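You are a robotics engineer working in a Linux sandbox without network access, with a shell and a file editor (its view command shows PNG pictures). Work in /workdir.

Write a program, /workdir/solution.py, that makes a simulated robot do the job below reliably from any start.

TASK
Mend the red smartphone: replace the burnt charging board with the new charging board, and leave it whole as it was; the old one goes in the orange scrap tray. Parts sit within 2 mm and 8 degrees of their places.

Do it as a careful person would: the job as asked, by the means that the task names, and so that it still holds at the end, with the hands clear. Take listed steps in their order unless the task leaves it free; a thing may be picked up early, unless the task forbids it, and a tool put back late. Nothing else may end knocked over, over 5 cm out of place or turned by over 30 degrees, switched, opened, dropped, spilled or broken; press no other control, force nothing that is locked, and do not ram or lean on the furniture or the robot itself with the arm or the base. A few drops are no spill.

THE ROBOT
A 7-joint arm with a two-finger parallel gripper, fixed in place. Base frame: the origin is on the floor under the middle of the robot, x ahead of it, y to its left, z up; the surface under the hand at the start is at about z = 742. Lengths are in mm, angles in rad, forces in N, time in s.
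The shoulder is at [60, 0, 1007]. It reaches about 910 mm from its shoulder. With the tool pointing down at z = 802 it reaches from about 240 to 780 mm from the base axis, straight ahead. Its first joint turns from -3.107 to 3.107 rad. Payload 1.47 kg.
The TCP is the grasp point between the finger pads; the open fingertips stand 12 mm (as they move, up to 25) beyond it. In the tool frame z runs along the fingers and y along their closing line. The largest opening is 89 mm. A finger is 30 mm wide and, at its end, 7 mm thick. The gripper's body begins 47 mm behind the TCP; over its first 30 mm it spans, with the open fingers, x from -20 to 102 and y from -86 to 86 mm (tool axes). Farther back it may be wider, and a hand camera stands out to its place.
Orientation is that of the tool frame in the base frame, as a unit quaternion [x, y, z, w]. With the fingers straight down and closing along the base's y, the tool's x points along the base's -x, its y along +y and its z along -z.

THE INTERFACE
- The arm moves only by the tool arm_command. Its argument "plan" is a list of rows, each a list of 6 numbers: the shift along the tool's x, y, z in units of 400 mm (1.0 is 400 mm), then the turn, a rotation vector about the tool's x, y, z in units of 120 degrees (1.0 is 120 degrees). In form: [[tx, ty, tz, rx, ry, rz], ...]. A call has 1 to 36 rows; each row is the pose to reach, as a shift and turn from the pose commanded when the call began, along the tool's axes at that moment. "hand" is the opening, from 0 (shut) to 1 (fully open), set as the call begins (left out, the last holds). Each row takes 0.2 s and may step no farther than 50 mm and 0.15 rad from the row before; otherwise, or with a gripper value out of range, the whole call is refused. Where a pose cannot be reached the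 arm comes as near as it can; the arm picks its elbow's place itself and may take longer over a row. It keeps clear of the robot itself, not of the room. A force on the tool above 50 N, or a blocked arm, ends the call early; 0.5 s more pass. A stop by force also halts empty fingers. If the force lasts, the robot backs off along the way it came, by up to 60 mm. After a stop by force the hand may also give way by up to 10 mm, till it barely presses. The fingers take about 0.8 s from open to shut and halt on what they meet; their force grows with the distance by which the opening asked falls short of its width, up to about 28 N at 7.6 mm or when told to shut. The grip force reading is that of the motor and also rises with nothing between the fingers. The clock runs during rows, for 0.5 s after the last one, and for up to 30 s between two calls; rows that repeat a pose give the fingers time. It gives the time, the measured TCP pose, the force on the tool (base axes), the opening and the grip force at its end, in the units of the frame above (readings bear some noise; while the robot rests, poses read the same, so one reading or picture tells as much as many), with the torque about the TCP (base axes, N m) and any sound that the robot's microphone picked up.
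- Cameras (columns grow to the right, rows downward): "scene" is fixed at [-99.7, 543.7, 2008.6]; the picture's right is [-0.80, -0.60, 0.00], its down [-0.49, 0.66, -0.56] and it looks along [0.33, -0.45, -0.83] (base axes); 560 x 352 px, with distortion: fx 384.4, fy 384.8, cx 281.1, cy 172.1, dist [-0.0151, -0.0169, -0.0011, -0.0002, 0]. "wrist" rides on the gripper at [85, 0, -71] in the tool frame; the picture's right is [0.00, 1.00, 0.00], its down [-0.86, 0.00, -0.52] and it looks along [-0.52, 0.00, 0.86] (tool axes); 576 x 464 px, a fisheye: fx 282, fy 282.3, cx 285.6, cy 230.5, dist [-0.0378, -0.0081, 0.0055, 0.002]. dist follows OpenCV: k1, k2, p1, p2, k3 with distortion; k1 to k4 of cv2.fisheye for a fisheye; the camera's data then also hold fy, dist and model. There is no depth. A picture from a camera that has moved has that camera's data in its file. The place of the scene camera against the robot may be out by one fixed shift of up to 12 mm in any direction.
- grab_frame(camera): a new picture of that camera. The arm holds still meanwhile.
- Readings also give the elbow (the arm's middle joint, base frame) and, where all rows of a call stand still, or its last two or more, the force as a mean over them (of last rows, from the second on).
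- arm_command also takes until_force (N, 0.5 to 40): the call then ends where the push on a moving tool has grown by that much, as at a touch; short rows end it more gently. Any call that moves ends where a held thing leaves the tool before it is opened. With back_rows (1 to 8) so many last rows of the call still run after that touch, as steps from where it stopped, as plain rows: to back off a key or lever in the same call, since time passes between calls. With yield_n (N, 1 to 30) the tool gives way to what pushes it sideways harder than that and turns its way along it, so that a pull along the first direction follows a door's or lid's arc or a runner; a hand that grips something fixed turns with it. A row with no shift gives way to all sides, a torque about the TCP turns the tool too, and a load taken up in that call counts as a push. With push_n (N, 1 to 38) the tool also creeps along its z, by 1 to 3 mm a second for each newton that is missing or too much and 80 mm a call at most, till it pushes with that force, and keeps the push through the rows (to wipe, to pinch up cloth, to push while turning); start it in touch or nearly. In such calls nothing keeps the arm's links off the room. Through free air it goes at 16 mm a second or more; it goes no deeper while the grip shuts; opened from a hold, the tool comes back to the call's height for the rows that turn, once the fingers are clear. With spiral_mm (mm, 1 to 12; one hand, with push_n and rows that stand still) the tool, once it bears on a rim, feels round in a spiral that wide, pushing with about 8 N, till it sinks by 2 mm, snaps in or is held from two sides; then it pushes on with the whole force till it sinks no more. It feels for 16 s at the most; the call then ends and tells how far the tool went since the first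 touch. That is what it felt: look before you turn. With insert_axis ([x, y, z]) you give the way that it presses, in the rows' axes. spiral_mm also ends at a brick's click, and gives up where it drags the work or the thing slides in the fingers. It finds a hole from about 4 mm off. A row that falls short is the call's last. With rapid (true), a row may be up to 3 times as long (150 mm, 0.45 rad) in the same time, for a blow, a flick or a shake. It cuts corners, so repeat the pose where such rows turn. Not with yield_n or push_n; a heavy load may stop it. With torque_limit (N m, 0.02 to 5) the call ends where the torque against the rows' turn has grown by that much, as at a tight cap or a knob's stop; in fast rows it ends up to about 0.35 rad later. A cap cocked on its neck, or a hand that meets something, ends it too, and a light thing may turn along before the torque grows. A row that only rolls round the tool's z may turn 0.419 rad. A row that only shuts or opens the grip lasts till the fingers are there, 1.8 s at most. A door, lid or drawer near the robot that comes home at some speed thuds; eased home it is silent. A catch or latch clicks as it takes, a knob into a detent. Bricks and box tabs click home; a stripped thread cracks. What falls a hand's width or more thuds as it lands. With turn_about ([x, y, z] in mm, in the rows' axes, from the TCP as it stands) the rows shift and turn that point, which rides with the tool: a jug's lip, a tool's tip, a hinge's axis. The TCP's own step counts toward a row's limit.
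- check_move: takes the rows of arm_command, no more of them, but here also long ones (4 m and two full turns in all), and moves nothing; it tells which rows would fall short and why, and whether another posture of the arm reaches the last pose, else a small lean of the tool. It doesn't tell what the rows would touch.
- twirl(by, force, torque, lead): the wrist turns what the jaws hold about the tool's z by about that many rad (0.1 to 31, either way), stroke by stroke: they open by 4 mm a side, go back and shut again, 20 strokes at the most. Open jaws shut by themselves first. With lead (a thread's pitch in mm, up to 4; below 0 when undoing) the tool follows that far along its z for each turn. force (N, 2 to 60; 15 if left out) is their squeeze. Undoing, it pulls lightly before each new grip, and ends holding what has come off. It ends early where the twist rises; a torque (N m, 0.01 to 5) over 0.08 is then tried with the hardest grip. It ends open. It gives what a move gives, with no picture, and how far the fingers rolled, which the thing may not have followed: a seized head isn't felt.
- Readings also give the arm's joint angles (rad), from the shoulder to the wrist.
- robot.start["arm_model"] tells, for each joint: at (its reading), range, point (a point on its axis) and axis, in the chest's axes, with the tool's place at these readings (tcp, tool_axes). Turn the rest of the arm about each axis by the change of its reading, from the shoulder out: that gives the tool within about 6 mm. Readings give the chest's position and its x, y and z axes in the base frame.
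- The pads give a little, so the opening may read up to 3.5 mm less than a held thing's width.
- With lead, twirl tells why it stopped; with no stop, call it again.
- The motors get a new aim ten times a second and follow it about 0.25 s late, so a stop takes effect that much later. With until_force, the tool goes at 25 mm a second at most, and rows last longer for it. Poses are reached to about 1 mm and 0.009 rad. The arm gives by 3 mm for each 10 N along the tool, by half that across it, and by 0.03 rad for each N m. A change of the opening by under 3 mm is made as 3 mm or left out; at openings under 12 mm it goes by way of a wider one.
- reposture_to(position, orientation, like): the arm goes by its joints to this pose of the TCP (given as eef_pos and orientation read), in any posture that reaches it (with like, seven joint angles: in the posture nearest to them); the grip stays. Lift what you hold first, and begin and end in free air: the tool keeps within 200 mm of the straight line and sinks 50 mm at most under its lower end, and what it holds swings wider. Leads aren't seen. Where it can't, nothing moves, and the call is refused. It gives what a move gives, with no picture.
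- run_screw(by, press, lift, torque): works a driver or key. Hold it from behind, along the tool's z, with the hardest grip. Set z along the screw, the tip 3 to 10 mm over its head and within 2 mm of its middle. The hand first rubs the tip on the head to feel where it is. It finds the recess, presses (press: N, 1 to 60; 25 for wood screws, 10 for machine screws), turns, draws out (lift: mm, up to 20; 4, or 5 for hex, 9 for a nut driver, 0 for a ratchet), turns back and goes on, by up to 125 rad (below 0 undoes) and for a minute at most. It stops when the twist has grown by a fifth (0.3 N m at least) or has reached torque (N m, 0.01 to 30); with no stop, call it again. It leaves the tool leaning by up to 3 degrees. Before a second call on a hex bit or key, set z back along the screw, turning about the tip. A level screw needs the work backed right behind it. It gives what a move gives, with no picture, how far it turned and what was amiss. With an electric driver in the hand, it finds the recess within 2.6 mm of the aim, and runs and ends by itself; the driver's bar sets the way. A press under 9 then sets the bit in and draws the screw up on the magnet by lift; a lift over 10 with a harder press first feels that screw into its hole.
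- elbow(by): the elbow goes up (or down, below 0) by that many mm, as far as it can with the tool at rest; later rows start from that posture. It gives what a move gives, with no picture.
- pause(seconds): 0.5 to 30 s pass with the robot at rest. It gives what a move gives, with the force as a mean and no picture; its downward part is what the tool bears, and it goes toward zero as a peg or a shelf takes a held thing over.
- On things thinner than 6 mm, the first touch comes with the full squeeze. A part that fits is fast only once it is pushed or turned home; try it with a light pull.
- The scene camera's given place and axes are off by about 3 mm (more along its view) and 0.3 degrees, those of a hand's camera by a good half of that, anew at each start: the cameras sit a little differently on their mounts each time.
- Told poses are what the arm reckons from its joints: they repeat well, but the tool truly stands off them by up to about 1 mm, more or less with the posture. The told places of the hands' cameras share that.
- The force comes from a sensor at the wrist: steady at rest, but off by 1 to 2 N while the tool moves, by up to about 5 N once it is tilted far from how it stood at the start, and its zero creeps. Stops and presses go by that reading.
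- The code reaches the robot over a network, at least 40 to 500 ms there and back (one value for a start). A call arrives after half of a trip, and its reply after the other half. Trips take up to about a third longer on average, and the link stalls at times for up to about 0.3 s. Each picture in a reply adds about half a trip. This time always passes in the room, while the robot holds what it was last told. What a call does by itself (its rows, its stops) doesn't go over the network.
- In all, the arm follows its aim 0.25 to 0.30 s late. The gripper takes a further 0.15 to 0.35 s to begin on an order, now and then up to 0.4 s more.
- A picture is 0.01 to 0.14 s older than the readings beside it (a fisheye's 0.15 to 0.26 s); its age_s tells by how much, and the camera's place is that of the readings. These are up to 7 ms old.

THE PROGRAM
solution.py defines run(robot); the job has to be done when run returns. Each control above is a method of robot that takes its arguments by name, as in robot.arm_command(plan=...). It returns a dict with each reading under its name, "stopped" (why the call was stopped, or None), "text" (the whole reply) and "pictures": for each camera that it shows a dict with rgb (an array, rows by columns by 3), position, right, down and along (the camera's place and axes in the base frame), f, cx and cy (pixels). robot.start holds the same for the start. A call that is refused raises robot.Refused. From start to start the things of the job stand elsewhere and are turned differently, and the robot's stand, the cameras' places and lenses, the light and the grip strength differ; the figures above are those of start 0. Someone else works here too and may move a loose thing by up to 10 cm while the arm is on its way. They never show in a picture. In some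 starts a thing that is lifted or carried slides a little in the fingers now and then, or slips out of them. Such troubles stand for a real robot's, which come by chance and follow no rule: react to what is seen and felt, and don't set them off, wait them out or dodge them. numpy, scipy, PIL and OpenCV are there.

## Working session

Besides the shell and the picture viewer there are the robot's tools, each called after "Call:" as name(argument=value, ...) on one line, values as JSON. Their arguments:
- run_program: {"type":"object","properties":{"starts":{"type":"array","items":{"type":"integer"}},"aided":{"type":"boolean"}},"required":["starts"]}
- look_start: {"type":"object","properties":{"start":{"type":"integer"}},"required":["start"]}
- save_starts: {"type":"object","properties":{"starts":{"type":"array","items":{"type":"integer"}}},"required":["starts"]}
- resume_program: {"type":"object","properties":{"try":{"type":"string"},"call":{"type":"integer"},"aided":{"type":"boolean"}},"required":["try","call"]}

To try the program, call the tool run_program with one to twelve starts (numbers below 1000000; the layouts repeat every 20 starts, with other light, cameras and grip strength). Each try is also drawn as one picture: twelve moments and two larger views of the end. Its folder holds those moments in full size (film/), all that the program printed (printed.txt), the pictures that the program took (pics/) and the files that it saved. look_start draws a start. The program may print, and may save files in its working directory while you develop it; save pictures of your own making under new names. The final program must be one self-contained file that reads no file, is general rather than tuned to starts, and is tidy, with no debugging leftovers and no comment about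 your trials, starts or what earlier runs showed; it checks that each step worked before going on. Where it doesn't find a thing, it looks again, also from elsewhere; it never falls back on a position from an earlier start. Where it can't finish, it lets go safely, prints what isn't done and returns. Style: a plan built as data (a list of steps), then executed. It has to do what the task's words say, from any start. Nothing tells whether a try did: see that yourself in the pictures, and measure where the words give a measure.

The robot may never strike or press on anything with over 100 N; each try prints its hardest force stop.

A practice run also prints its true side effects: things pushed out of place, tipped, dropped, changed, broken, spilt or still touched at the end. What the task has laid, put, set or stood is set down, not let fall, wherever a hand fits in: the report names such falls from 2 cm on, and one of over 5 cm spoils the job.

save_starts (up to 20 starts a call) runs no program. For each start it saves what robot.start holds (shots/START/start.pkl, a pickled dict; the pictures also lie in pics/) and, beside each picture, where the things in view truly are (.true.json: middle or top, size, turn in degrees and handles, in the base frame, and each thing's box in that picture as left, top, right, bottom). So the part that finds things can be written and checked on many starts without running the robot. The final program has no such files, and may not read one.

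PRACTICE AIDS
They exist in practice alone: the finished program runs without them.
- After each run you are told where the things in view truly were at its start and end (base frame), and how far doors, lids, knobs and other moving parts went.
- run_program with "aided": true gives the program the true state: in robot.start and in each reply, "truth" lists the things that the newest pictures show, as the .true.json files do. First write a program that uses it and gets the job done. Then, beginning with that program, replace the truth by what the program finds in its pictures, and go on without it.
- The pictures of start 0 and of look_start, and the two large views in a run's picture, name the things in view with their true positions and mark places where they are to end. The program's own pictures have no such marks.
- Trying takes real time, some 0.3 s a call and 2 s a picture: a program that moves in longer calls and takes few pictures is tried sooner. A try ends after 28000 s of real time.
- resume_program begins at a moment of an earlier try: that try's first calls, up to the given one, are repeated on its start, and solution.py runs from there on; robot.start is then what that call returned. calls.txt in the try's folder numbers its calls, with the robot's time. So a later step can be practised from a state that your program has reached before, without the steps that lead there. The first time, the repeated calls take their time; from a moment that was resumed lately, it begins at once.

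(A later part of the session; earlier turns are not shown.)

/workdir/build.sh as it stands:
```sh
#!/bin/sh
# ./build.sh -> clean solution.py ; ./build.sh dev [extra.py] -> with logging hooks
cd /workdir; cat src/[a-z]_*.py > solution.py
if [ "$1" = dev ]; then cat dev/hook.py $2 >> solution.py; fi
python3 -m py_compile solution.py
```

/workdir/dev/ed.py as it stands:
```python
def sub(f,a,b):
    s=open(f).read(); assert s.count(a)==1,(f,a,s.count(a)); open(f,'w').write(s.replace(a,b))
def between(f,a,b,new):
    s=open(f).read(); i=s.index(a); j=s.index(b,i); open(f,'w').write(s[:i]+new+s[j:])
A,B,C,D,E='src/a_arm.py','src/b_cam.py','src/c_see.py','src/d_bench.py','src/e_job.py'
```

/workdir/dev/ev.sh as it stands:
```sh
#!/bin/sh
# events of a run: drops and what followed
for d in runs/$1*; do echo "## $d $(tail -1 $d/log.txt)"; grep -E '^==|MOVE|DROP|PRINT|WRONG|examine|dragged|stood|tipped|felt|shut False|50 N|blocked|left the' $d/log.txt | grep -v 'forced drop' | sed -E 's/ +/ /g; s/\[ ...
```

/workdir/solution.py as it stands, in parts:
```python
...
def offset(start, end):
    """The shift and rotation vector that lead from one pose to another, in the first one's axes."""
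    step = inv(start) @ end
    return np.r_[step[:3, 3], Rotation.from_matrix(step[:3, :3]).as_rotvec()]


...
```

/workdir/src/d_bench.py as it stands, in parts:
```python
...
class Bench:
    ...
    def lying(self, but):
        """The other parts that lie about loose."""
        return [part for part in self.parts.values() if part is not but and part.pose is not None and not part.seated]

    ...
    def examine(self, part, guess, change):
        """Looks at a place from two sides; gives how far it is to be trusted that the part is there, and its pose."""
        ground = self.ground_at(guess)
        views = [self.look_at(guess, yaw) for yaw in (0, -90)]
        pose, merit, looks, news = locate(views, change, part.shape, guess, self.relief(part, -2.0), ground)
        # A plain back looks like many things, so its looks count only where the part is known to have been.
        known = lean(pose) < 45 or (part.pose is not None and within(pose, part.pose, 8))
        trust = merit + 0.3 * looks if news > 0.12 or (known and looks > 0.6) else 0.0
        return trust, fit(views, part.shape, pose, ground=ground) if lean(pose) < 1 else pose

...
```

```bash
cd /workdir && dev/ev.sh 042 | cut -c1-200 | grep -v "^$"; grep -B4 -A2 "50 N" runs/042_start346/moves.txt | cut -c1-170
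```

```text
## runs/042_start346 end calls 733 t 1629.1 cpu 344
 ex11 83 [57 86 0] [-73 -140 2 -36 0] T [-73 -140 2] -37 0
 ex13 81 [56 84 0] [-73 -140 2 -36 0] T [-73 -140 2] -37 0
== burnt board scrap ! call 158 [] left the MOVER FAILED it slipped out of the fingers
== new board refit
 ex39 115 [98 54 78] [-112 -12 13 -149 27] T [-112 -12 14] -148 28> anew.
 ex42 114 [97 56 74] [-112 -12 14 -148 28] T [-112 -12 14] -148 28 f25:0> anew. f55:-24 ! call 229 [] left the> it slipped out of the fingers.> anew. f55:-23 ! call 267 [] left the> it slipp
 ex53 111 [88 76 71] [-47 -63 6 -3 10] T [-47 -63 7] -3 10 f25:0> anew. f55:-24 f19:-4 f0:1 MOVED FAR speaker [-129 150] -> [-106 187] 43
== speaker refit
 ex67 136 [108 92 62] [-108 183 1 -0 0] T [-108 184 2] 0 0 f20:2 f0:2 dragged [-129 176]> noroom. f19:-2 f55:-24 MOVER FAILED there is no free place on the mat
== battery refit
 ex79 171 [145 85 71] [70 -90 2 -6 0] T [66 -91 2] -6 0> anew. f55:-20 ! call 455 [] left the> it slipped out of the fingers.
 ex84 122 [106 51 85] [3 -18 25 2 0] T [0 -20 29] 2 3 f56:-2> anew. f55:-22 f59:-16 f0:-6 ! call 541 [] 50 N MOVER FAILED the arm was stopped by something in its way
== bottom cover refit
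 ex98 183 [156 89 133] [-156 200 2 0 0] T [-154 202 2] 0 0 f30:1 shut False w 15 off [0 -4 -4 -8 7 89] F [0 0 -0] z 0> the fingers missed it.
 ex102 182 [155 89 137] [-92 174 2 3 0] T [-91 175 2] 3 0 f30:0
 ex108 183 [156 89 137] [-40 -98 2 1 0] T [-40 -99 2] 1 0> anew. f59:-17 f65:-31 MOVER FAILED there is no free place on the mat
== battery cover refit
 ex120 108 [82 86 40] [-123 -87 8 67 4] T [-122 -87 8] 68 4> anew.
 ex123 105 [79 85 39] [-122 -87 8 67 4] T [-122 -87 8] 68 4 f68:0> anew. f65:-28
== burnt board scrapOK
## runs/042_start347 end calls 484 t 957.7 cpu 107
 ex11 84 [58 87 0] [42 -153 2 -15 0] T [43 -154 2] -15 0
== speaker refit ! call 267 [] left the MOVER FAILED it slipped out of the fingers
== battery refit confirm 50 None None T [-114 122 2] -1 0
 ex53 145 [119 85 0] [-109 122 2 -1 0] T [-114 122 2] -1 0> anew. f55:-24 f59:-20
== bottom cover refit
 ex68 111 [87 80 38] [-182 9 4 -90 0] T [-183 10 4] -90 0 f65:-30 f0:4 MOVED FAR battery cover [-145 149] -> [-104 204] 45
== battery cover refit
 ex76 123 [97 87 126] [-122 180 4 89 0] T [-123 180 4] 90 0 f65:58 f65:2> anew. f65:-30
== burnt board scrapOK
## runs/042_start352 end calls 684 t 1450.7 cpu 286
 ex11 88 [62 86 0] [-19 -110 2 -23 0] T [-19 -110 2] -24 0
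 ex13 86 [61 83 0] [-19 -109 2 -23 0] T [-19 -110 2] -24 0
== speaker lay_aside ! call 109 [] left the> it slipped out of the fingers.
 ex29 141 [113 91 80] [-29 120 1 59 0] T [-30 121 2] 59 0 f0:3 dragged [-29 98]> noroom. f25:1
== burnt board scrap ! call 186 [] left the MOVER FAILED it slipped out of the fingers
== new board refit
 ex44 66 [47 60 42] [-106 -115 8 0 0] T [-74 -39 14] 9 27
 ex46 0 [37 -13 0] [-53 -94 2 179 180] T [-74 -39 14] 9 27
 ex48 100 [83 54 33] [-74 -39 13 8 26] T [-74 -39 14] 9 27> anew.
 ex51 68 [50 60 44] [-106 -115 8 0 0] T [-74 -39 14] 9 27
 ex53 92 [81 39 31] [-74 -39 12 8 26] T [-74 -39 14] 9 27 f25:2> anew. f55:-22 f19:-4 f0:2 MOVED FAR speaker [-126 109] -> [-83 172] 43
== speaker refit
 ex67 150 [121 95 83] [-121 119 1 -0 0] T [-121 120 2] -1 0 f19:-4 f55:-23 f0:1 MOVED FAR battery [-141 130] -> [-105 187] 43
== battery refit
 ex78 170 [145 82 136] [-103 182 2 0 0] T [-107 183 2] 0 0 f63:-5> anew. f55:-22 f59:-15 f0:-4 MOVED FAR bottom cover [-137 129] -> [-104 181] 39
== bottom cover refit
 ex92 187 [159 91 138] [-124 148 2 0 0] T [-124 149 2] 0 0 f61:32 f30:36 f30:-3> anew. f59:-17 f65:-28 MOVER FAILED there is no free place on the mat
== battery cover refit
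 ex106 100 [75 82 20] [-121 14 4 -80 0] T [-122 15 4] -81 0> anew. f65:81 f65:56 f65:-3> anew. f65:-30> anew. f65:-30
== burnt board scrapOK
537 1160.8 lower/feel_down 9 [-182.9  152.5   49. ] -118 F [0.0, 1.3, 0.1] w 0.0 
538 1165.0 touch/feel_down 16 [-178.9  160.4   32.8] -118 F [0.0, 1.1, 0.1] w 0.0 stopped in row 16: the force on the tool changed by as much as was asked; the commanded 
539 1166.7 touch/feel_down 4 [-179.2  159.4   32.5] -118 F [-0.21, 1.47, 2.33] w 0.0 
540 1173.9 slide/_far 32 [-149.9  213.7   32.6] -118 F [-0.14, 0.43, 2.77] w 0.0 
541 1175.0 travel/_far 3 [-149.8  213.1   33.3] -118 F [0.3, 1.4, 0.2] w 0.0 stopped in row 2: the force on the tool passed its limit at 50 N (the readings are from after
542 1176.5 travel/look_over 3 [-149.9  213.8   63.6] -118 F [0.0, 1.3, -0.1] w 0.0 
543 1180.7 travel/look_over 16 [-48.1  29.6 215.4] -16 F [0.2, 0.8, -0.5] w 88.9 
```

```bash
cd /workdir && python3 - <<'E'
exec(open('dev/ed.py').read())
sub(D,'''        trust = merit + 0.3 * looks if news > 0.12 or (known and looks > 0.6) else 0.0
''','''        is_another = any(norm(offset(other.pose, pose)[:3]) < 4 for other in self.lying(part))
        trust = merit + 0.3 * looks if (news > 0.12 or (known and looks > 0.6)) and not is_another else 0.0
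''')
E
./build.sh; awk 'length>120' solution.py; python3 -m pyflakes solution.py 2>&1 | head; diff bak/src038/d_bench.py src/d_bench.py; diff bak/src038/e_job.py src/e_job.py; diff bak/src038/c_see.py src/c_see.py; mkdir -p bak/src043; cp src/* bak/src043/
```

```text
python3.13: No module named pyflakes
20c20
<     before: View = None  # a picture of the mat from before it was last taken
---
>     before: View = None  # a picture of the mat from before it last left its place
185c185
<         Things are taken as wider by a margin, and unknown ones on the mat as standing as high as the clutter.
---
>         Things are taken as wider by a margin, and unknown ones on the mats as standing as high as the clutter.
188c188,189
<         heights = self.mat + clutter * cv2.resize(np.float32(~self.bare), points.shape[1::-1]).round()
---
>         unknown = cv2.resize(np.float32(~self.bare), points.shape[1::-1]).round()
>         heights = self.mat + clutter * unknown * np.isfinite(MATS.relief(carry(inv(self.jig), points), -4.0))
271c272,281
<         return GREY if self.on_jig(pose) else ORANGE if self.in_tray(pose) else GREEN
---
>         """The colour of what lies round a place."""
>         beside = MATS.paint(FAR_ABOVE, grid(inv(self.jig) @ level(pose, self.mat), 16, 16, 4), TABLE).mean(axis=(0, 1))
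>         return GREY if self.on_jig(pose) else ORANGE if self.in_tray(pose) else tuple(beside)
> 
>     def take_stock(self):
>         """Keeps a new picture of the whole mat for each part that it shows where it was left."""
>         view = self.look_over()
>         for part in self.parts.values():
>             if part.seated or likeness(view, part.shape, part.pose, self.ground_at(part.pose)) > 0.5:
>                 part.before = view
286c296
<         likely = face > (0.4 if ground == GREY else 0.62) and (ground != GREEN or face > back)
---
>         likely = face > (0.4 if ground == GREY else 0.62) and (ground in (GREY, ORANGE) or face > back)
296c306,307
<         trust = merit + 0.3 * looks if news > 0.12 or (known and looks > 0.6) else 0.0
---
>         is_another = any(norm(offset(other.pose, pose)[:3]) < 4 for other in self.lying(part))
>         trust = merit + 0.3 * looks if (news > 0.12 or (known and looks > 0.6)) and not is_another else 0.0
300c311
<         """Some (likeness, pose) at which a picture seems to show the part's face, on the mat or in the tray."""
---
>         """Some (likeness, pose) at which a picture seems to show the part's face: on or off the mat, or in the tray."""
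301a313,316
>         around, radius = (self.jig, 290) if part.pose is None else (level(part.pose, self.mat), 130)
>         for ground in (BROWN, TABLE) if part.pose is not None or found[0][0] < 0.65 else ():
>             found += [(score, pose) for score, pose in search(view, part.shape, around, radius, ground=ground)
>                       if self.ground_at(pose) not in (GREEN, GREY, ORANGE)]
313c328,329
<                 change = part.before or view, view
---
>                 part.before = part.before or view
>                 change = part.before, view
127a128
>     rise = min(rise, 0.5)  # any higher, the fingers might ride up over the part
157c158
<     """Slides a part a little way into the open, under the tips of the shut fingers."""
---
>     """Slides a part a little way into the open or into reach, under the tips of the shut fingers."""
165c166,168
<     shift = min((frame(yaw=turn)[:3, 0] * 22 for turn in range(0, 360, 20)), key=unevenness)
---
>     far = overreach(raised(middle @ DOWN, 25)) > -12
>     turns = bearing(middle) + (np.arange(140, 221, 20) if far else np.arange(0, 360, 20))
>     shift = min((frame(yaw=turn)[:3, 0] * 22 for turn in turns), key=unevenness)
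168,173c171,177
<     for turn in (0, 45, -45, 90):
<         # Only the trailing end of the fingertips bears on the part, so that they keep off what it lies against.
<         tips = middle @ frame(yaw=np.degrees(np.arctan2(shift[1], shift[0])) + turn)
<         tips = tips @ frame(11 + 0.15 * part.shape.half.min())
<         top = hull[inside(hull, tips, (16, 8)), 2].max()
<         tool = bench.either_way(tool_for(at_height(tips, top), np.eye(4), 0))
---
>     # Only one end of the fingertips bears on the part, so that they keep off what it lies against.
>     way = np.degrees(np.arctan2(shift[1], shift[0]))
>     holds = [frame(yaw=way + turn) @ frame(11 + 0.15 * part.shape.half.min()) for turn in (0, 45, -45, 90)]
>     holds += [frame(yaw=bearing(middle) + 180, pitch=25) @ frame(-15)]  # leaning, the hand reaches farther
>     for hold in holds:
>         top = hull[inside(hull, middle @ hold, (16, 8)), 2].max()
>         tool = bench.either_way(tool_for(at_height(middle, top), hold, 0))
444c448
<     part.before = bench.look_over()
---
>     bench.take_stock()
7a8
> BROWN, TABLE = (145, 119, 90), (172, 168, 155)
106a108
> MATS = Shape((-203.0, 148.0, -187.0, 262.0, -1.0, 0.0, GREEN), (-203.0, 230.0, -600.0, -191.0, -1.0, 0.0, BROWN))
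376c378,379
<     pose, looks = loose if gain > 0.07 + 2 / half.max() else flat  # things mostly lie flat
---
>     alike = norm(offset(flat[0], loose[0])[:3]) < 4 and norm(offset(flat[0], loose[0])[3:]) < 0.1
>     pose, looks = loose if gain > 0.07 + 2 / half.max() and not alike else flat  # things mostly lie flat
```

Call:
run_program(starts=[236,400,401,402,403,404,405,406,407,408,409,410])

```text
start 236: the program ran to its end; ended at 491 s after 309 calls; force stops 0; side effects: none; picture: runs/043_start236/film.png
truly, at the start (base frame, mm): new charging board middle [518.0, 271.0, 744.0], turned -55.0 degrees; battery cover middle [570.0, 400.0, 769.0], turned -90.0 degrees; orange scrap tray top [434.0, 433.0, 746.0], turned 87.0 degrees; yellow plug middle [448.0, 144.0, 748.0], turned 0.0 degrees; black plug middle [496.0, 144.0, 748.0], turned 0.0 degrees; red plug middle [400.0, 144.0, 748.0], turned 0.0 degrees; white plug middle [544.0, 142.0, 746.0], turned 0.0 degrees; scrap tray middle [434.0, 433.0, 752.0], turned 87.0 degrees
truly, at the end (base frame, mm): battery cover middle [570.0, 400.0, 769.0], turned -90.0 degrees; burnt charging board middle [432.0, 433.0, 748.0], turned -93.0 degrees; orange scrap tray top [434.0, 433.0, 746.0], turned 87.0 degrees; scrap tray middle [434.0, 433.0, 752.0], turned 87.0 degrees; yellow plug middle [448.0, 144.0, 748.0], turned 0.0 degrees; red plug middle [400.0, 144.0, 748.0], turned 0.0 degrees; black plug middle [496.0, 144.0, 748.0], turned 0.0 degrees; white plug middle [544.0, 142.0, 746.0], turned 0.0 degrees; leaflet middle [883.0, 396.0, 873.0], turned -81.0 degrees
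The battery: it slipped out of the fingers.
The phone is whole again with the new charging board, and the burnt one lies in the scrap tray.

start 400: the program ran to its end; ended at 532 s after 295 calls; force stops 0; side effects: none; picture: runs/043_start400/film.png
truly, at the start (base frame, mm): new charging board middle [354.0, 255.0, 744.0], turned -58.0 degrees; battery cover middle [470.0, 400.0, 769.0], turned -90.0 degrees; orange scrap tray top [337.0, 382.0, 746.0], turned 83.0 degrees; scrap tray middle [337.0, 382.0, 752.0], turned 83.0 degrees; red plug middle [300.0, 144.0, 748.0], turned 0.0 degrees; yellow plug middle [348.0, 144.0, 748.0], turned 0.0 degrees
truly, at the end (base frame, mm): battery cover middle [470.0, 400.0, 769.0], turned -90.0 degrees; burnt charging board middle [337.0, 384.0, 748.0], turned -97.0 degrees; orange scrap tray top [337.0, 382.0, 746.0], turned 83.0 degrees; scrap tray middle [337.0, 382.0, 752.0], turned 83.0 degrees; yellow plug middle [348.0, 144.0, 748.0], turned 0.0 degrees; red plug middle [300.0, 144.0, 748.0], turned 0.0 degrees; black plug middle [396.0, 144.0, 748.0], turned 0.0 degrees; white plug middle [444.0, 142.0, 746.0], turned 0.0 degrees; leaflet middle [756.0, 433.0, 873.0], turned -87.0 degrees
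The phone is whole again with the new charging board, and the burnt one lies in the scrap tray.

start 401: the program ran to its end; ended at 602 s after 335 calls; force stops 0; side effects: none; picture: runs/043_start401/film.png
truly, at the start (base frame, mm): new charging board middle [495.0, 122.0, 744.0], turned -96.0 degrees; battery cover middle [470.0, 300.0, 769.0], turned -90.0 degrees; orange scrap tray top [400.0, 168.0, 746.0], turned -14.0 degrees; black plug middle [396.0, 44.0, 748.0], turned 0.0 degrees; yellow plug middle [348.0, 44.0, 748.0], turned 0.0 degrees; white plug middle [444.0, 42.0, 746.0], turned 0.0 degrees; red plug middle [300.0, 44.0, 748.0], turned 0.0 degrees; scrap tray middle [400.0, 168.0, 752.0], turned -14.0 degrees
truly, at the end (base frame, mm): battery cover middle [470.0, 300.0, 769.0], turned -90.0 degrees; burnt charging board middle [400.0, 168.0, 748.0], turned 166.0 degrees; orange scrap tray top [400.0, 168.0, 746.0], turned -14.0 degrees; scrap tray middle [400.0, 168.0, 752.0], turned -14.0 degrees; black plug middle [396.0, 44.0, 748.0], turned 0.0 degrees; yellow plug middle [348.0, 44.0, 748.0], turned 0.0 degrees; white plug middle [444.0, 42.0, 746.0], turned 0.0 degrees; red plug middle [300.0, 44.0, 748.0], turned 0.0 degrees; leaflet middle [745.0, 404.0, 873.0], turned -92.0 degrees
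The new board: it has to be taken anew.
The phone is whole again with the new charging board, and the burnt one lies in the scrap tray.

start 402: the program ran to its end; ended at 608 s after 333 calls; force stops 0; side effects: none; picture: runs/043_start402/film.png
truly, at the start (base frame, mm): new charging board middle [502.0, 229.0, 744.0], turned -83.0 degrees; battery cover middle [470.0, 350.0, 769.0], turned -90.0 degrees; orange scrap tray top [390.0, 207.0, 746.0], turned 75.0 degrees; scrap tray middle [390.0, 207.0, 752.0], turned 75.0 degrees; white plug middle [444.0, 92.0, 746.0], turned 0.0 degrees; black plug middle [396.0, 94.0, 748.0], turned 0.0 degrees; yellow plug middle [348.0, 94.0, 748.0], turned 0.0 degrees; red plug middle [300.0, 94.0, 748.0], turned 0.0 degrees; leaflet middle [788.0, 370.0, 873.0], turned -94.0 degrees
truly, at the end (base frame, mm): battery cover middle [470.0, 350.0, 769.0], turned -90.0 degrees; burnt charging board middle [389.0, 209.0, 748.0], turned -104.0 degrees; orange scrap tray top [390.0, 207.0, 746.0], turned 75.0 degrees; scrap tray middle [390.0, 207.0, 752.0], turned 75.0 degrees; black plug middle [396.0, 94.0, 748.0], turned 0.0 degrees; white plug middle [444.0, 92.0, 746.0], turned 0.0 degrees; yellow plug middle [348.0, 94.0, 748.0], turned 0.0 degrees; red plug middle [300.0, 94.0, 748.0], turned 0.0 degrees; leaflet middle [788.0, 370.0, 873.0], turned -94.0 degrees
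The speaker: it slipped out of the fingers.
The speaker: it has to be taken anew.
The phone is whole again with the new charging board, and the burnt one lies in the scrap tray.

start 403: the program ran to its end; ended at 631 s after 350 calls; force stops 0; side effects: none; picture: runs/043_start403/film.png
truly, at the start (base frame, mm): new charging board middle [594.0, 182.0, 744.0], turned -122.0 degrees; battery cover middle [520.0, 300.0, 769.0], turned -90.0 degrees; orange scrap tray top [415.0, 182.0, 746.0], turned -90.0 degrees; scrap tray middle [415.0, 182.0, 752.0], turned -90.0 degrees
truly, at the end (base frame, mm): battery cover middle [520.0, 300.0, 769.0], turned -90.0 degrees; burnt charging board middle [414.0, 181.0, 748.0], turned -90.0 degrees; orange scrap tray top [415.0, 182.0, 746.0], turned -90.0 degrees; scrap tray middle [415.0, 182.0, 752.0], turned -90.0 degrees; black plug middle [446.0, 44.0, 748.0], turned 0.0 degrees; yellow plug middle [398.0, 44.0, 748.0], turned 0.0 degrees; red plug middle [350.0, 44.0, 748.0], turned 0.0 degrees; white plug middle [494.0, 42.0, 746.0], turned 0.0 degrees; leaflet middle [828.0, 334.0, 873.0], turned -82.0 degrees
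The speaker: it slipped out of the fingers.
The speaker: the fingers missed it.
The new board: it has to be taken anew.
The phone is whole again with the new charging board, and the burnt one lies in the scrap tray.

start 404: the program ran to its end; ended at 457 s after 278 calls; force stops 0; side effects: none; picture: runs/043_start404/film.png
truly, at the start (base frame, mm): new charging board middle [484.0, 347.0, 744.0], turned -90.0 degrees; battery cover middle [520.0, 450.0, 769.0], turned -90.0 degrees; orange scrap tray top [618.0, 310.0, 746.0], turned 8.0 degrees; red plug middle [350.0, 194.0, 748.0], turned 0.0 degrees; yellow plug middle [398.0, 194.0, 748.0], turned 0.0 degrees; black plug middle [446.0, 194.0, 748.0], turned 0.0 degrees; white plug middle [494.0, 192.0, 746.0], turned 0.0 degrees; scrap tray middle [618.0, 310.0, 752.0], turned 8.0 degrees
truly, at the end (base frame, mm): battery cover middle [520.0, 450.0, 769.0], turned -90.0 degrees; burnt charging board middle [617.0, 311.0, 748.0], turned -172.0 degrees; orange scrap tray top [618.0, 310.0, 746.0], turned 8.0 degrees; scrap tray middle [618.0, 310.0, 752.0], turned 8.0 degrees; white plug middle [494.0, 192.0, 746.0], turned 0.0 degrees; black plug middle [446.0, 194.0, 748.0], turned 0.0 degrees; leaflet middle [848.0, 429.0, 873.0], turned -85.0 degrees; yellow plug middle [398.0, 194.0, 748.0], turned 0.0 degrees; red plug middle [350.0, 194.0, 748.0], turned 0.0 degrees; wiring chart middle [876.0, -20.0, 873.0], turned -90.0 degrees
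The phone is whole again with the new charging board, and the burnt one lies in the scrap tray.

start 405: the program ran to its end; ended at 521 s after 315 calls; force stops 0; side effects: none; picture: runs/043_start405/film.png
truly, at the start (base frame, mm): new charging board middle [542.0, 169.0, 744.0], turned -103.0 degrees; battery cover middle [570.0, 350.0, 769.0], turned -90.0 degrees; orange scrap tray top [465.0, 232.0, 746.0], turned -90.0 degrees; red plug middle [400.0, 94.0, 748.0], turned 0.0 degrees; yellow plug middle [448.0, 94.0, 748.0], turned 0.0 degrees; black plug middle [496.0, 94.0, 748.0], turned 0.0 degrees; scrap tray middle [465.0, 232.0, 752.0], turned -90.0 degrees; white plug middle [544.0, 92.0, 746.0], turned 0.0 degrees
truly, at the end (base frame, mm): battery cover middle [570.0, 350.0, 769.0], turned -90.0 degrees; burnt charging board middle [464.0, 231.0, 748.0], turned -90.0 degrees; orange scrap tray top [465.0, 232.0, 746.0], turned -90.0 degrees; scrap tray middle [465.0, 232.0, 752.0], turned -90.0 degrees; black plug middle [496.0, 94.0, 748.0], turned 0.0 degrees; yellow plug middle [448.0, 94.0, 748.0], turned 0.0 degrees; white plug middle [544.0, 92.0, 746.0], turned 0.0 degrees; red plug middle [400.0, 94.0, 748.0], turned 0.0 degrees; leaflet middle [844.0, 443.0, 873.0], turned -88.0 degrees
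The battery: it slipped out of the fingers.
The phone is whole again with the new charging board, and the burnt one lies in the scrap tray.

start 406: the program ran to its end; ended at 461 s after 287 calls; force stops 0; side effects: none; picture: runs/043_start406/film.png
truly, at the start (base frame, mm): new charging board middle [496.0, 310.0, 744.0], turned -127.0 degrees; battery cover middle [570.0, 450.0, 769.0], turned -90.0 degrees; orange scrap tray top [434.0, 506.0, 746.0], turned 100.0 degrees
truly, at the end (base frame, mm): battery cover middle [570.0, 450.0, 769.0], turned -90.0 degrees; burnt charging board middle [433.0, 505.0, 748.0], turned -80.0 degrees; orange scrap tray top [434.0, 506.0, 746.0], turned 100.0 degrees; scrap tray middle [434.0, 506.0, 752.0], turned 100.0 degrees; yellow plug middle [448.0, 194.0, 748.0], turned 0.0 degrees; red plug middle [400.0, 194.0, 748.0], turned 0.0 degrees; black plug middle [496.0, 194.0, 748.0], turned 0.0 degrees; white plug middle [544.0, 192.0, 746.0], turned 0.0 degrees; leaflet middle [871.0, 485.0, 873.0], turned -84.0 degrees
The phone is whole again with the new charging board, and the burnt one lies in the scrap tray.

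start 407: the program ran to its end; ended at 576 s after 346 calls; force stops 0; side effects: none; picture: runs/043_start407/film.png
truly, at the start (base frame, mm): new charging board middle [663.0, 246.0, 744.0], turned -105.0 degrees; battery cover middle [620.0, 400.0, 769.0], turned -90.0 degrees; orange scrap tray top [554.0, 269.0, 746.0], turned -99.0 degrees; red plug middle [450.0, 144.0, 748.0], turned 0.0 degrees; yellow plug middle [498.0, 144.0, 748.0], turned 0.0 degrees; black plug middle [546.0, 144.0, 748.0], turned 0.0 degrees; white plug middle [594.0, 142.0, 746.0], turned 0.0 degrees
truly, at the end (base frame, mm): battery cover middle [620.0, 400.0, 769.0], turned -90.0 degrees; burnt charging board middle [553.0, 271.0, 748.0], turned -99.0 degrees; orange scrap tray top [554.0, 269.0, 746.0], turned -99.0 degrees; scrap tray middle [554.0, 269.0, 752.0], turned -99.0 degrees; black plug middle [546.0, 144.0, 748.0], turned 0.0 degrees; white plug middle [594.0, 142.0, 746.0], turned 0.0 degrees; yellow plug middle [498.0, 144.0, 748.0], turned 0.0 degrees; red plug middle [450.0, 144.0, 748.0], turned 0.0 degrees; leaflet middle [889.0, 557.0, 873.0], turned -87.0 degrees
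The bottom cover: it has to be taken anew.
The bottom cover: it slipped out of the fingers.
The phone is whole again with the new charging board, and the burnt one lies in the scrap tray.

start 408: the program ran to its end; ended at 512 s after 280 calls; force stops 0; side effects: none; picture: runs/043_start408/film.png
truly, at the start (base frame, mm): new charging board middle [553.0, 292.0, 744.0], turned -116.0 degrees; battery cover middle [570.0, 400.0, 769.0], turned -90.0 degrees; orange scrap tray top [465.0, 282.0, 746.0], turned -90.0 degrees; red plug middle [400.0, 144.0, 748.0], turned 0.0 degrees; yellow plug middle [448.0, 144.0, 748.0], turned 0.0 degrees; scrap tray middle [465.0, 282.0, 752.0], turned -90.0 degrees; black plug middle [496.0, 144.0, 748.0], turned 0.0 degrees; white plug middle [544.0, 142.0, 746.0], turned 0.0 degrees
truly, at the end (base frame, mm): battery cover middle [570.0, 400.0, 769.0], turned -90.0 degrees; burnt charging board middle [464.0, 281.0, 748.0], turned -90.0 degrees; orange scrap tray top [465.0, 282.0, 746.0], turned -90.0 degrees; scrap tray middle [465.0, 282.0, 752.0], turned -90.0 degrees; black plug middle [496.0, 144.0, 748.0], turned 0.0 degrees; yellow plug middle [448.0, 144.0, 748.0], turned 0.0 degrees; white plug middle [544.0, 142.0, 746.0], turned 0.0 degrees; red plug middle [400.0, 144.0, 748.0], turned 0.0 degrees; leaflet middle [853.0, 471.0, 873.0], turned -97.0 degrees
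The phone is whole again with the new charging board, and the burnt one lies in the scrap tray.

start 409: the program ran to its end; ended at 557 s after 295 calls; force stops 0; side effects: none; picture: runs/043_start409/film.png
truly, at the start (base frame, mm): new charging board middle [549.0, 173.0, 744.0], turned -85.0 degrees; battery cover middle [570.0, 350.0, 769.0], turned -90.0 degrees; orange scrap tray top [675.0, 228.0, 746.0], turned 2.0 degrees; yellow plug middle [448.0, 94.0, 748.0], turned 0.0 degrees; red plug middle [400.0, 94.0, 748.0], turned 0.0 degrees; black plug middle [496.0, 94.0, 748.0], turned 0.0 degrees; white plug middle [544.0, 92.0, 746.0], turned 0.0 degrees; scrap tray middle [675.0, 228.0, 752.0], turned 2.0 degrees
truly, at the end (base frame, mm): battery cover middle [570.0, 350.0, 769.0], turned -90.0 degrees; burnt charging board middle [666.0, 230.0, 748.0], turned -178.0 degrees; orange scrap tray top [674.0, 228.0, 746.0], turned 2.0 degrees; scrap tray middle [674.0, 228.0, 752.0], turned 2.0 degrees; white plug middle [544.0, 92.0, 746.0], turned 0.0 degrees; black plug middle [496.0, 94.0, 748.0], turned 0.0 degrees; leaflet middle [885.0, 361.0, 873.0], turned -93.0 degrees; yellow plug middle [448.0, 94.0, 748.0], turned 0.0 degrees; red plug middle [400.0, 94.0, 748.0], turned 0.0 degrees; wiring chart middle [926.0, -120.0, 873.0], turned -90.0 degrees
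The phone is whole again with the new charging board, and the burnt one lies in the scrap tray.

start 410: the program ran to its end; ended at 532 s after 321 calls; force stops 0; side effects: none; picture: runs/043_start410/film.png
truly, at the start (base frame, mm): new charging board middle [541.0, 282.0, 744.0], turned -85.0 degrees; battery cover middle [470.0, 400.0, 769.0], turned -90.0 degrees; orange scrap tray top [365.0, 282.0, 746.0], turned -90.0 degrees; scrap tray middle [365.0, 282.0, 752.0], turned -90.0 degrees; red plug middle [300.0, 144.0, 748.0], turned 0.0 degrees; yellow plug middle [348.0, 144.0, 748.0], turned 0.0 degrees
truly, at the end (base frame, mm): battery cover middle [470.0, 400.0, 769.0], turned -90.0 degrees; burnt charging board middle [364.0, 283.0, 748.0], turned -90.0 degrees; orange scrap tray top [365.0, 282.0, 746.0], turned -90.0 degrees; scrap tray middle [365.0, 282.0, 752.0], turned -90.0 degrees; black plug middle [396.0, 144.0, 748.0], turned 0.0 degrees; yellow plug middle [348.0, 144.0, 748.0], turned 0.0 degrees; white plug middle [444.0, 142.0, 746.0], turned 0.0 degrees; red plug middle [300.0, 144.0, 748.0], turned 0.0 degrees; leaflet middle [755.0, 460.0, 873.0], turned -89.0 degrees
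The speaker: the fingers missed it.
The phone is whole again with the new charging board, and the burnt one lies in the scrap tray.
```

Call:
run_program(starts=[411,412,413,414,415,416,417,418,419,425,431,439])

```text
start 411: the program ran to its end; ended at 581 s after 369 calls; force stops 0; side effects: none; picture: runs/044_start411/film.png
truly, at the start (base frame, mm): new charging board middle [468.0, 189.0, 744.0], turned -84.0 degrees; battery cover middle [470.0, 300.0, 769.0], turned -90.0 degrees; orange scrap tray top [365.0, 182.0, 746.0], turned -90.0 degrees; white plug middle [444.0, 42.0, 746.0], turned 0.0 degrees; black plug middle [396.0, 44.0, 748.0], turned 0.0 degrees; yellow plug middle [348.0, 44.0, 748.0], turned 0.0 degrees; red plug middle [300.0, 44.0, 748.0], turned 0.0 degrees; scrap tray middle [365.0, 182.0, 752.0], turned -90.0 degrees
truly, at the end (base frame, mm): battery cover middle [470.0, 300.0, 769.0], turned -90.0 degrees; burnt charging board middle [364.0, 182.0, 748.0], turned -90.0 degrees; orange scrap tray top [365.0, 182.0, 746.0], turned -90.0 degrees; scrap tray middle [365.0, 182.0, 752.0], turned -90.0 degrees; black plug middle [396.0, 44.0, 748.0], turned 0.0 degrees; yellow plug middle [348.0, 44.0, 748.0], turned 0.0 degrees; white plug middle [444.0, 42.0, 746.0], turned 0.0 degrees; red plug middle [300.0, 44.0, 748.0], turned 0.0 degrees; leaflet middle [746.0, 325.0, 873.0], turned -95.0 degrees
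The new board: it has to be taken anew.
The new board: it has to be taken anew.
The phone is whole again with the new charging board, and the burnt one lies in the scrap tray.

start 412: the program ran to its end; ended at 451 s after 284 calls; force stops 0; side effects: none; picture: runs/044_start412/film.png
truly, at the start (base frame, mm): new charging board middle [551.0, 340.0, 744.0], turned -114.0 degrees; battery cover middle [570.0, 450.0, 769.0], turned -90.0 degrees; orange scrap tray top [465.0, 332.0, 746.0], turned -90.0 degrees; scrap tray middle [465.0, 332.0, 752.0], turned -90.0 degrees; yellow plug middle [448.0, 194.0, 748.0], turned 0.0 degrees; black plug middle [496.0, 194.0, 748.0], turned 0.0 degrees; red plug middle [400.0, 194.0, 748.0], turned 0.0 degrees; white plug middle [544.0, 192.0, 746.0], turned 0.0 degrees
truly, at the end (base frame, mm): battery cover middle [570.0, 450.0, 769.0], turned -90.0 degrees; burnt charging board middle [464.0, 330.0, 748.0], turned -90.0 degrees; orange scrap tray top [465.0, 332.0, 746.0], turned -90.0 degrees; scrap tray middle [465.0, 332.0, 752.0], turned -90.0 degrees; black plug middle [496.0, 194.0, 748.0], turned 0.0 degrees; yellow plug middle [448.0, 194.0, 748.0], turned 0.0 degrees; white plug middle [544.0, 192.0, 746.0], turned 0.0 degrees; red plug middle [400.0, 194.0, 748.0], turned 0.0 degrees; leaflet middle [872.0, 465.0, 873.0], turned -100.0 degrees
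The phone is whole again with the new charging board, and the burnt one lies in the scrap tray.

start 413: the program ran to its end; ended at 662 s after 333 calls; force stops 0; side effects: none; picture: runs/044_start413/film.png
truly, at the start (base frame, mm): new charging board middle [631.0, 216.0, 744.0], turned -89.0 degrees; battery cover middle [570.0, 350.0, 769.0], turned -90.0 degrees; orange scrap tray top [479.0, 254.0, 746.0], turned 140.0 degrees; yellow plug middle [448.0, 94.0, 748.0], turned 0.0 degrees; black plug middle [496.0, 94.0, 748.0], turned 0.0 degrees; red plug middle [400.0, 94.0, 748.0], turned 0.0 degrees; white plug middle [544.0, 92.0, 746.0], turned 0.0 degrees; scrap tray middle [479.0, 254.0, 752.0], turned 140.0 degrees
truly, at the end (base frame, mm): battery cover middle [570.0, 350.0, 769.0], turned -90.0 degrees; burnt charging board middle [477.0, 253.0, 748.0], turned -40.0 degrees; orange scrap tray top [479.0, 254.0, 746.0], turned 140.0 degrees; scrap tray middle [479.0, 254.0, 752.0], turned 140.0 degrees; yellow plug middle [448.0, 94.0, 748.0], turned 0.0 degrees; black plug middle [496.0, 94.0, 748.0], turned 0.0 degrees; red plug middle [400.0, 94.0, 748.0], turned 0.0 degrees; white plug middle [544.0, 92.0, 746.0], turned 0.0 degrees; leaflet middle [841.0, 431.0, 873.0], turned -88.0 degrees
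The speaker: it slipped out of the fingers.
The new board: it has to be taken anew.
The phone is whole again with the new charging board, and the burnt one lies in the scrap tray.

start 414: the program ran to its end; ended at 797 s after 421 calls; force stops 0; side effects: none; picture: runs/044_start414/film.png
truly, at the start (base frame, mm): new charging board middle [568.0, 138.0, 744.0], turned -96.0 degrees; battery cover middle [570.0, 300.0, 769.0], turned -90.0 degrees; orange scrap tray top [461.0, 203.0, 746.0], turned 161.0 degrees; red plug middle [400.0, 44.0, 748.0], turned 0.0 degrees; yellow plug middle [448.0, 44.0, 748.0], turned 0.0 degrees; black plug middle [496.0, 44.0, 748.0], turned 0.0 degrees; white plug middle [544.0, 42.0, 746.0], turned 0.0 degrees
truly, at the end (base frame, mm): battery cover middle [570.0, 300.0, 769.0], turned -90.0 degrees; burnt charging board middle [460.0, 202.0, 748.0], turned 160.0 degrees; orange scrap tray top [461.0, 203.0, 746.0], turned 161.0 degrees; scrap tray middle [461.0, 203.0, 752.0], turned 161.0 degrees; yellow plug middle [448.0, 44.0, 748.0], turned 0.0 degrees; black plug middle [496.0, 44.0, 748.0], turned 0.0 degrees; red plug middle [400.0, 44.0, 748.0], turned 0.0 degrees; white plug middle [544.0, 42.0, 746.0], turned 0.0 degrees; leaflet middle [858.0, 367.0, 873.0], turned -96.0 degrees
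The new board: it slipped out of the fingers.
The new board: it lay the wrong way up.
The new board: it slipped out of the fingers.
The new board: it has to be taken anew.
The phone is whole again with the new charging board, and the burnt one lies in the scrap tray.

start 415: the program ran to its end; ended at 517 s after 328 calls; force stops 0; side effects: none; picture: runs/044_start415/film.png
truly, at the start (base frame, mm): new charging board middle [639.0, 347.0, 744.0], turned -113.0 degrees; battery cover middle [570.0, 450.0, 769.0], turned -90.0 degrees; orange scrap tray top [465.0, 332.0, 746.0], turned -90.0 degrees; scrap tray middle [465.0, 332.0, 752.0], turned -90.0 degrees; red plug middle [400.0, 194.0, 748.0], turned 0.0 degrees; yellow plug middle [448.0, 194.0, 748.0], turned 0.0 degrees
truly, at the end (base frame, mm): battery cover middle [570.0, 450.0, 769.0], turned -90.0 degrees; burnt charging board middle [464.0, 334.0, 748.0], turned -90.0 degrees; orange scrap tray top [465.0, 332.0, 746.0], turned -90.0 degrees; scrap tray middle [465.0, 332.0, 752.0], turned -90.0 degrees; black plug middle [496.0, 194.0, 748.0], turned 0.0 degrees; yellow plug middle [448.0, 194.0, 748.0], turned 0.0 degrees; red plug middle [400.0, 194.0, 748.0], turned 0.0 degrees; white plug middle [544.0, 192.0, 746.0], turned 0.0 degrees; leaflet middle [840.0, 512.0, 873.0], turned -95.0 degrees
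The new board: it has to be taken anew.
The phone is whole again with the new charging board, and the burnt one lies in the scrap tray.

start 416: the program ran to its end; ended at 476 s after 287 calls; force stops 0; side effects: none; picture: runs/044_start416/film.png
truly, at the start (base frame, mm): new charging board middle [518.0, 271.0, 744.0], turned -55.0 degrees; battery cover middle [570.0, 400.0, 769.0], turned -90.0 degrees; orange scrap tray top [434.0, 433.0, 746.0], turned 87.0 degrees; scrap tray middle [434.0, 433.0, 752.0], turned 87.0 degrees; red plug middle [400.0, 144.0, 748.0], turned 0.0 degrees
truly, at the end (base frame, mm): battery cover middle [570.0, 400.0, 769.0], turned -90.0 degrees; burnt charging board middle [433.0, 435.0, 748.0], turned -93.0 degrees; orange scrap tray top [434.0, 433.0, 746.0], turned 87.0 degrees; scrap tray middle [434.0, 433.0, 752.0], turned 87.0 degrees; yellow plug middle [448.0, 144.0, 748.0], turned 0.0 degrees; red plug middle [400.0, 144.0, 748.0], turned 0.0 degrees; black plug middle [496.0, 144.0, 748.0], turned 0.0 degrees; white plug middle [544.0, 142.0, 746.0], turned 0.0 degrees; leaflet middle [883.0, 396.0, 873.0], turned -81.0 degrees
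The phone is whole again with the new charging board, and the burnt one lies in the scrap tray.

start 417: the program ran to its end; ended at 832 s after 435 calls; force stops 0; side effects: none; picture: runs/044_start417/film.png
truly, at the start (base frame, mm): new charging board middle [561.0, 146.0, 744.0], turned -99.0 degrees; battery cover middle [520.0, 300.0, 769.0], turned -90.0 degrees; orange scrap tray top [419.0, 191.0, 746.0], turned -80.0 degrees; scrap tray middle [419.0, 191.0, 752.0], turned -80.0 degrees; black plug middle [446.0, 44.0, 748.0], turned 0.0 degrees; yellow plug middle [398.0, 44.0, 748.0], turned 0.0 degrees; white plug middle [494.0, 42.0, 746.0], turned 0.0 degrees; red plug middle [350.0, 44.0, 748.0], turned 0.0 degrees
truly, at the end (base frame, mm): battery cover middle [520.0, 300.0, 769.0], turned -90.0 degrees; burnt charging board middle [418.0, 190.0, 748.0], turned -81.0 degrees; orange scrap tray top [419.0, 191.0, 746.0], turned -80.0 degrees; scrap tray middle [419.0, 191.0, 752.0], turned -80.0 degrees; black plug middle [446.0, 44.0, 748.0], turned 0.0 degrees; yellow plug middle [398.0, 44.0, 748.0], turned 0.0 degrees; white plug middle [494.0, 42.0, 746.0], turned 0.0 degrees; red plug middle [350.0, 44.0, 748.0], turned 0.0 degrees; leaflet middle [831.0, 307.0, 873.0], turned -99.0 degrees
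The new board: it has to be taken anew.
The new board: it slipped out of the fingers.
The new board: it has to be taken anew.
The new board: it slipped out of the fingers.
The new board: it has to be taken anew.
The phone is whole again with the new charging board, and the burnt one lies in the scrap tray.

start 418: the program ran to its end; ended at 445 s after 288 calls; force stops 0; side effects: none; picture: runs/044_start418/film.png
truly, at the start (base frame, mm): new charging board middle [530.0, 311.0, 744.0], turned -113.0 degrees; battery cover middle [470.0, 450.0, 769.0], turned -90.0 degrees; orange scrap tray top [365.0, 332.0, 746.0], turned -90.0 degrees; scrap tray middle [365.0, 332.0, 752.0], turned -90.0 degrees; red plug middle [300.0, 194.0, 748.0], turned 0.0 degrees; yellow plug middle [348.0, 194.0, 748.0], turned 0.0 degrees
truly, at the end (base frame, mm): battery cover middle [470.0, 450.0, 769.0], turned -90.0 degrees; burnt charging board middle [363.0, 334.0, 748.0], turned -90.0 degrees; orange scrap tray top [365.0, 332.0, 746.0], turned -90.0 degrees; scrap tray middle [365.0, 332.0, 752.0], turned -90.0 degrees; black plug middle [396.0, 194.0, 748.0], turned 0.0 degrees; yellow plug middle [348.0, 194.0, 748.0], turned 0.0 degrees; red plug middle [300.0, 194.0, 748.0], turned 0.0 degrees; white plug middle [444.0, 192.0, 746.0], turned 0.0 degrees; leaflet middle [728.0, 584.0, 873.0], turned -89.0 degrees
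The phone is whole again with the new charging board, and the burnt one lies in the scrap tray.

start 419: the program ran to its end; ended at 768 s after 450 calls; force stops 0; side effects: none; picture: runs/044_start419/film.png
truly, at the start (base frame, mm): new charging board middle [586.0, 201.0, 750.0], turned -122.0 degrees; battery cover middle [570.0, 350.0, 769.0], turned -90.0 degrees; orange scrap tray top [440.0, 401.0, 746.0], turned 64.0 degrees; scrap tray middle [440.0, 401.0, 752.0], turned 64.0 degrees; yellow plug middle [448.0, 94.0, 748.0], turned 0.0 degrees; red plug middle [400.0, 94.0, 748.0], turned 0.0 degrees; black plug middle [496.0, 94.0, 748.0], turned 0.0 degrees; white plug middle [544.0, 92.0, 746.0], turned 0.0 degrees; leaflet middle [848.0, 395.0, 873.0], turned -97.0 degrees
truly, at the end (base frame, mm): battery cover middle [570.0, 350.0, 769.0], turned -90.0 degrees; burnt charging board middle [437.0, 401.0, 748.0], turned -117.0 degrees; orange scrap tray top [440.0, 401.0, 746.0], turned 64.0 degrees; scrap tray middle [440.0, 401.0, 752.0], turned 64.0 degrees; yellow plug middle [448.0, 94.0, 748.0], turned 0.0 degrees; red plug middle [400.0, 94.0, 748.0], turned 0.0 degrees; black plug middle [496.0, 94.0, 748.0], turned 0.0 degrees; white plug middle [544.0, 92.0, 746.0], turned 0.0 degrees; leaflet middle [848.0, 395.0, 873.0], turned -97.0 degrees
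The new board: it has to be taken anew.
The new board: it has to be taken anew.
The battery: it has to be taken anew.
The battery cover: it has to be taken anew.
The phone is whole again with the new charging board, and the burnt one lies in the scrap tray.

start 425: the program ran to its end; ended at 492 s after 280 calls; force stops 0; side effects: none; picture: runs/044_start425/film.png
truly, at the start (base frame, mm): new charging board middle [542.0, 169.0, 744.0], turned -103.0 degrees; battery cover middle [570.0, 350.0, 769.0], turned -90.0 degrees; orange scrap tray top [465.0, 232.0, 746.0], turned -90.0 degrees; scrap tray middle [465.0, 232.0, 752.0], turned -90.0 degrees; yellow plug middle [448.0, 94.0, 748.0], turned 0.0 degrees; red plug middle [400.0, 94.0, 748.0], turned 0.0 degrees; black plug middle [496.0, 94.0, 748.0], turned 0.0 degrees; white plug middle [544.0, 92.0, 746.0], turned 0.0 degrees
truly, at the end (base frame, mm): battery cover middle [570.0, 350.0, 769.0], turned -90.0 degrees; burnt charging board middle [464.0, 231.0, 748.0], turned -90.0 degrees; orange scrap tray top [465.0, 232.0, 746.0], turned -90.0 degrees; scrap tray middle [465.0, 232.0, 752.0], turned -90.0 degrees; black plug middle [496.0, 94.0, 748.0], turned 0.0 degrees; yellow plug middle [448.0, 94.0, 748.0], turned 0.0 degrees; white plug middle [544.0, 92.0, 746.0], turned 0.0 degrees; red plug middle [400.0, 94.0, 748.0], turned 0.0 degrees; leaflet middle [844.0, 443.0, 873.0], turned -88.0 degrees
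The phone is whole again with the new charging board, and the burnt one lies in the scrap tray.

start 431: the program ran to its end; ended at 476 s after 304 calls; force stops 0; side effects: none; picture: runs/044_start431/film.png
truly, at the start (base frame, mm): new charging board middle [468.0, 189.0, 744.0], turned -84.0 degrees; battery cover middle [470.0, 300.0, 769.0], turned -90.0 degrees; orange scrap tray top [365.0, 182.0, 746.0], turned -90.0 degrees; white plug middle [444.0, 42.0, 746.0], turned 0.0 degrees; black plug middle [396.0, 44.0, 748.0], turned 0.0 degrees; yellow plug middle [348.0, 44.0, 748.0], turned 0.0 degrees; red plug middle [300.0, 44.0, 748.0], turned 0.0 degrees; scrap tray middle [365.0, 182.0, 752.0], turned -90.0 degrees; leaflet middle [746.0, 325.0, 873.0], turned -95.0 degrees
truly, at the end (base frame, mm): battery cover middle [470.0, 300.0, 769.0], turned -90.0 degrees; burnt charging board middle [364.0, 181.0, 748.0], turned -90.0 degrees; orange scrap tray top [365.0, 182.0, 746.0], turned -90.0 degrees; scrap tray middle [365.0, 182.0, 752.0], turned -90.0 degrees; black plug middle [396.0, 44.0, 748.0], turned 0.0 degrees; yellow plug middle [348.0, 44.0, 748.0], turned 0.0 degrees; white plug middle [444.0, 42.0, 746.0], turned 0.0 degrees; red plug middle [300.0, 44.0, 748.0], turned 0.0 degrees; leaflet middle [746.0, 325.0, 873.0], turned -95.0 degrees
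The new board: it has to be taken anew.
The phone is whole again with the new charging board, and the burnt one lies in the scrap tray.

start 439: the program ran to its end; ended at 963 s after 417 calls; force stops 0; side effects: none; picture: runs/044_start439/film.png
truly, at the start (base frame, mm): new charging board middle [586.0, 201.0, 750.0], turned -122.0 degrees; battery cover middle [570.0, 350.0, 769.0], turned -90.0 degrees; orange scrap tray top [440.0, 401.0, 746.0], turned 64.0 degrees; yellow plug middle [448.0, 94.0, 748.0], turned 0.0 degrees; black plug middle [496.0, 94.0, 748.0], turned 0.0 degrees; red plug middle [400.0, 94.0, 748.0], turned 0.0 degrees; white plug middle [544.0, 92.0, 746.0], turned 0.0 degrees
truly, at the end (base frame, mm): battery cover middle [570.0, 350.0, 769.0], turned -90.0 degrees; burnt charging board middle [438.0, 402.0, 748.0], turned -116.0 degrees; orange scrap tray top [440.0, 401.0, 746.0], turned 64.0 degrees; scrap tray middle [440.0, 401.0, 752.0], turned 64.0 degrees; yellow plug middle [448.0, 94.0, 748.0], turned 0.0 degrees; red plug middle [400.0, 94.0, 748.0], turned 0.0 degrees; black plug middle [496.0, 94.0, 748.0], turned 0.0 degrees; white plug middle [544.0, 92.0, 746.0], turned 0.0 degrees; leaflet middle [848.0, 395.0, 873.0], turned -97.0 degrees
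The new board: it has to be taken anew.
The speaker: the fingers missed it.
The phone is whole again with the new charging board, and the burnt one lies in the scrap tray.
```

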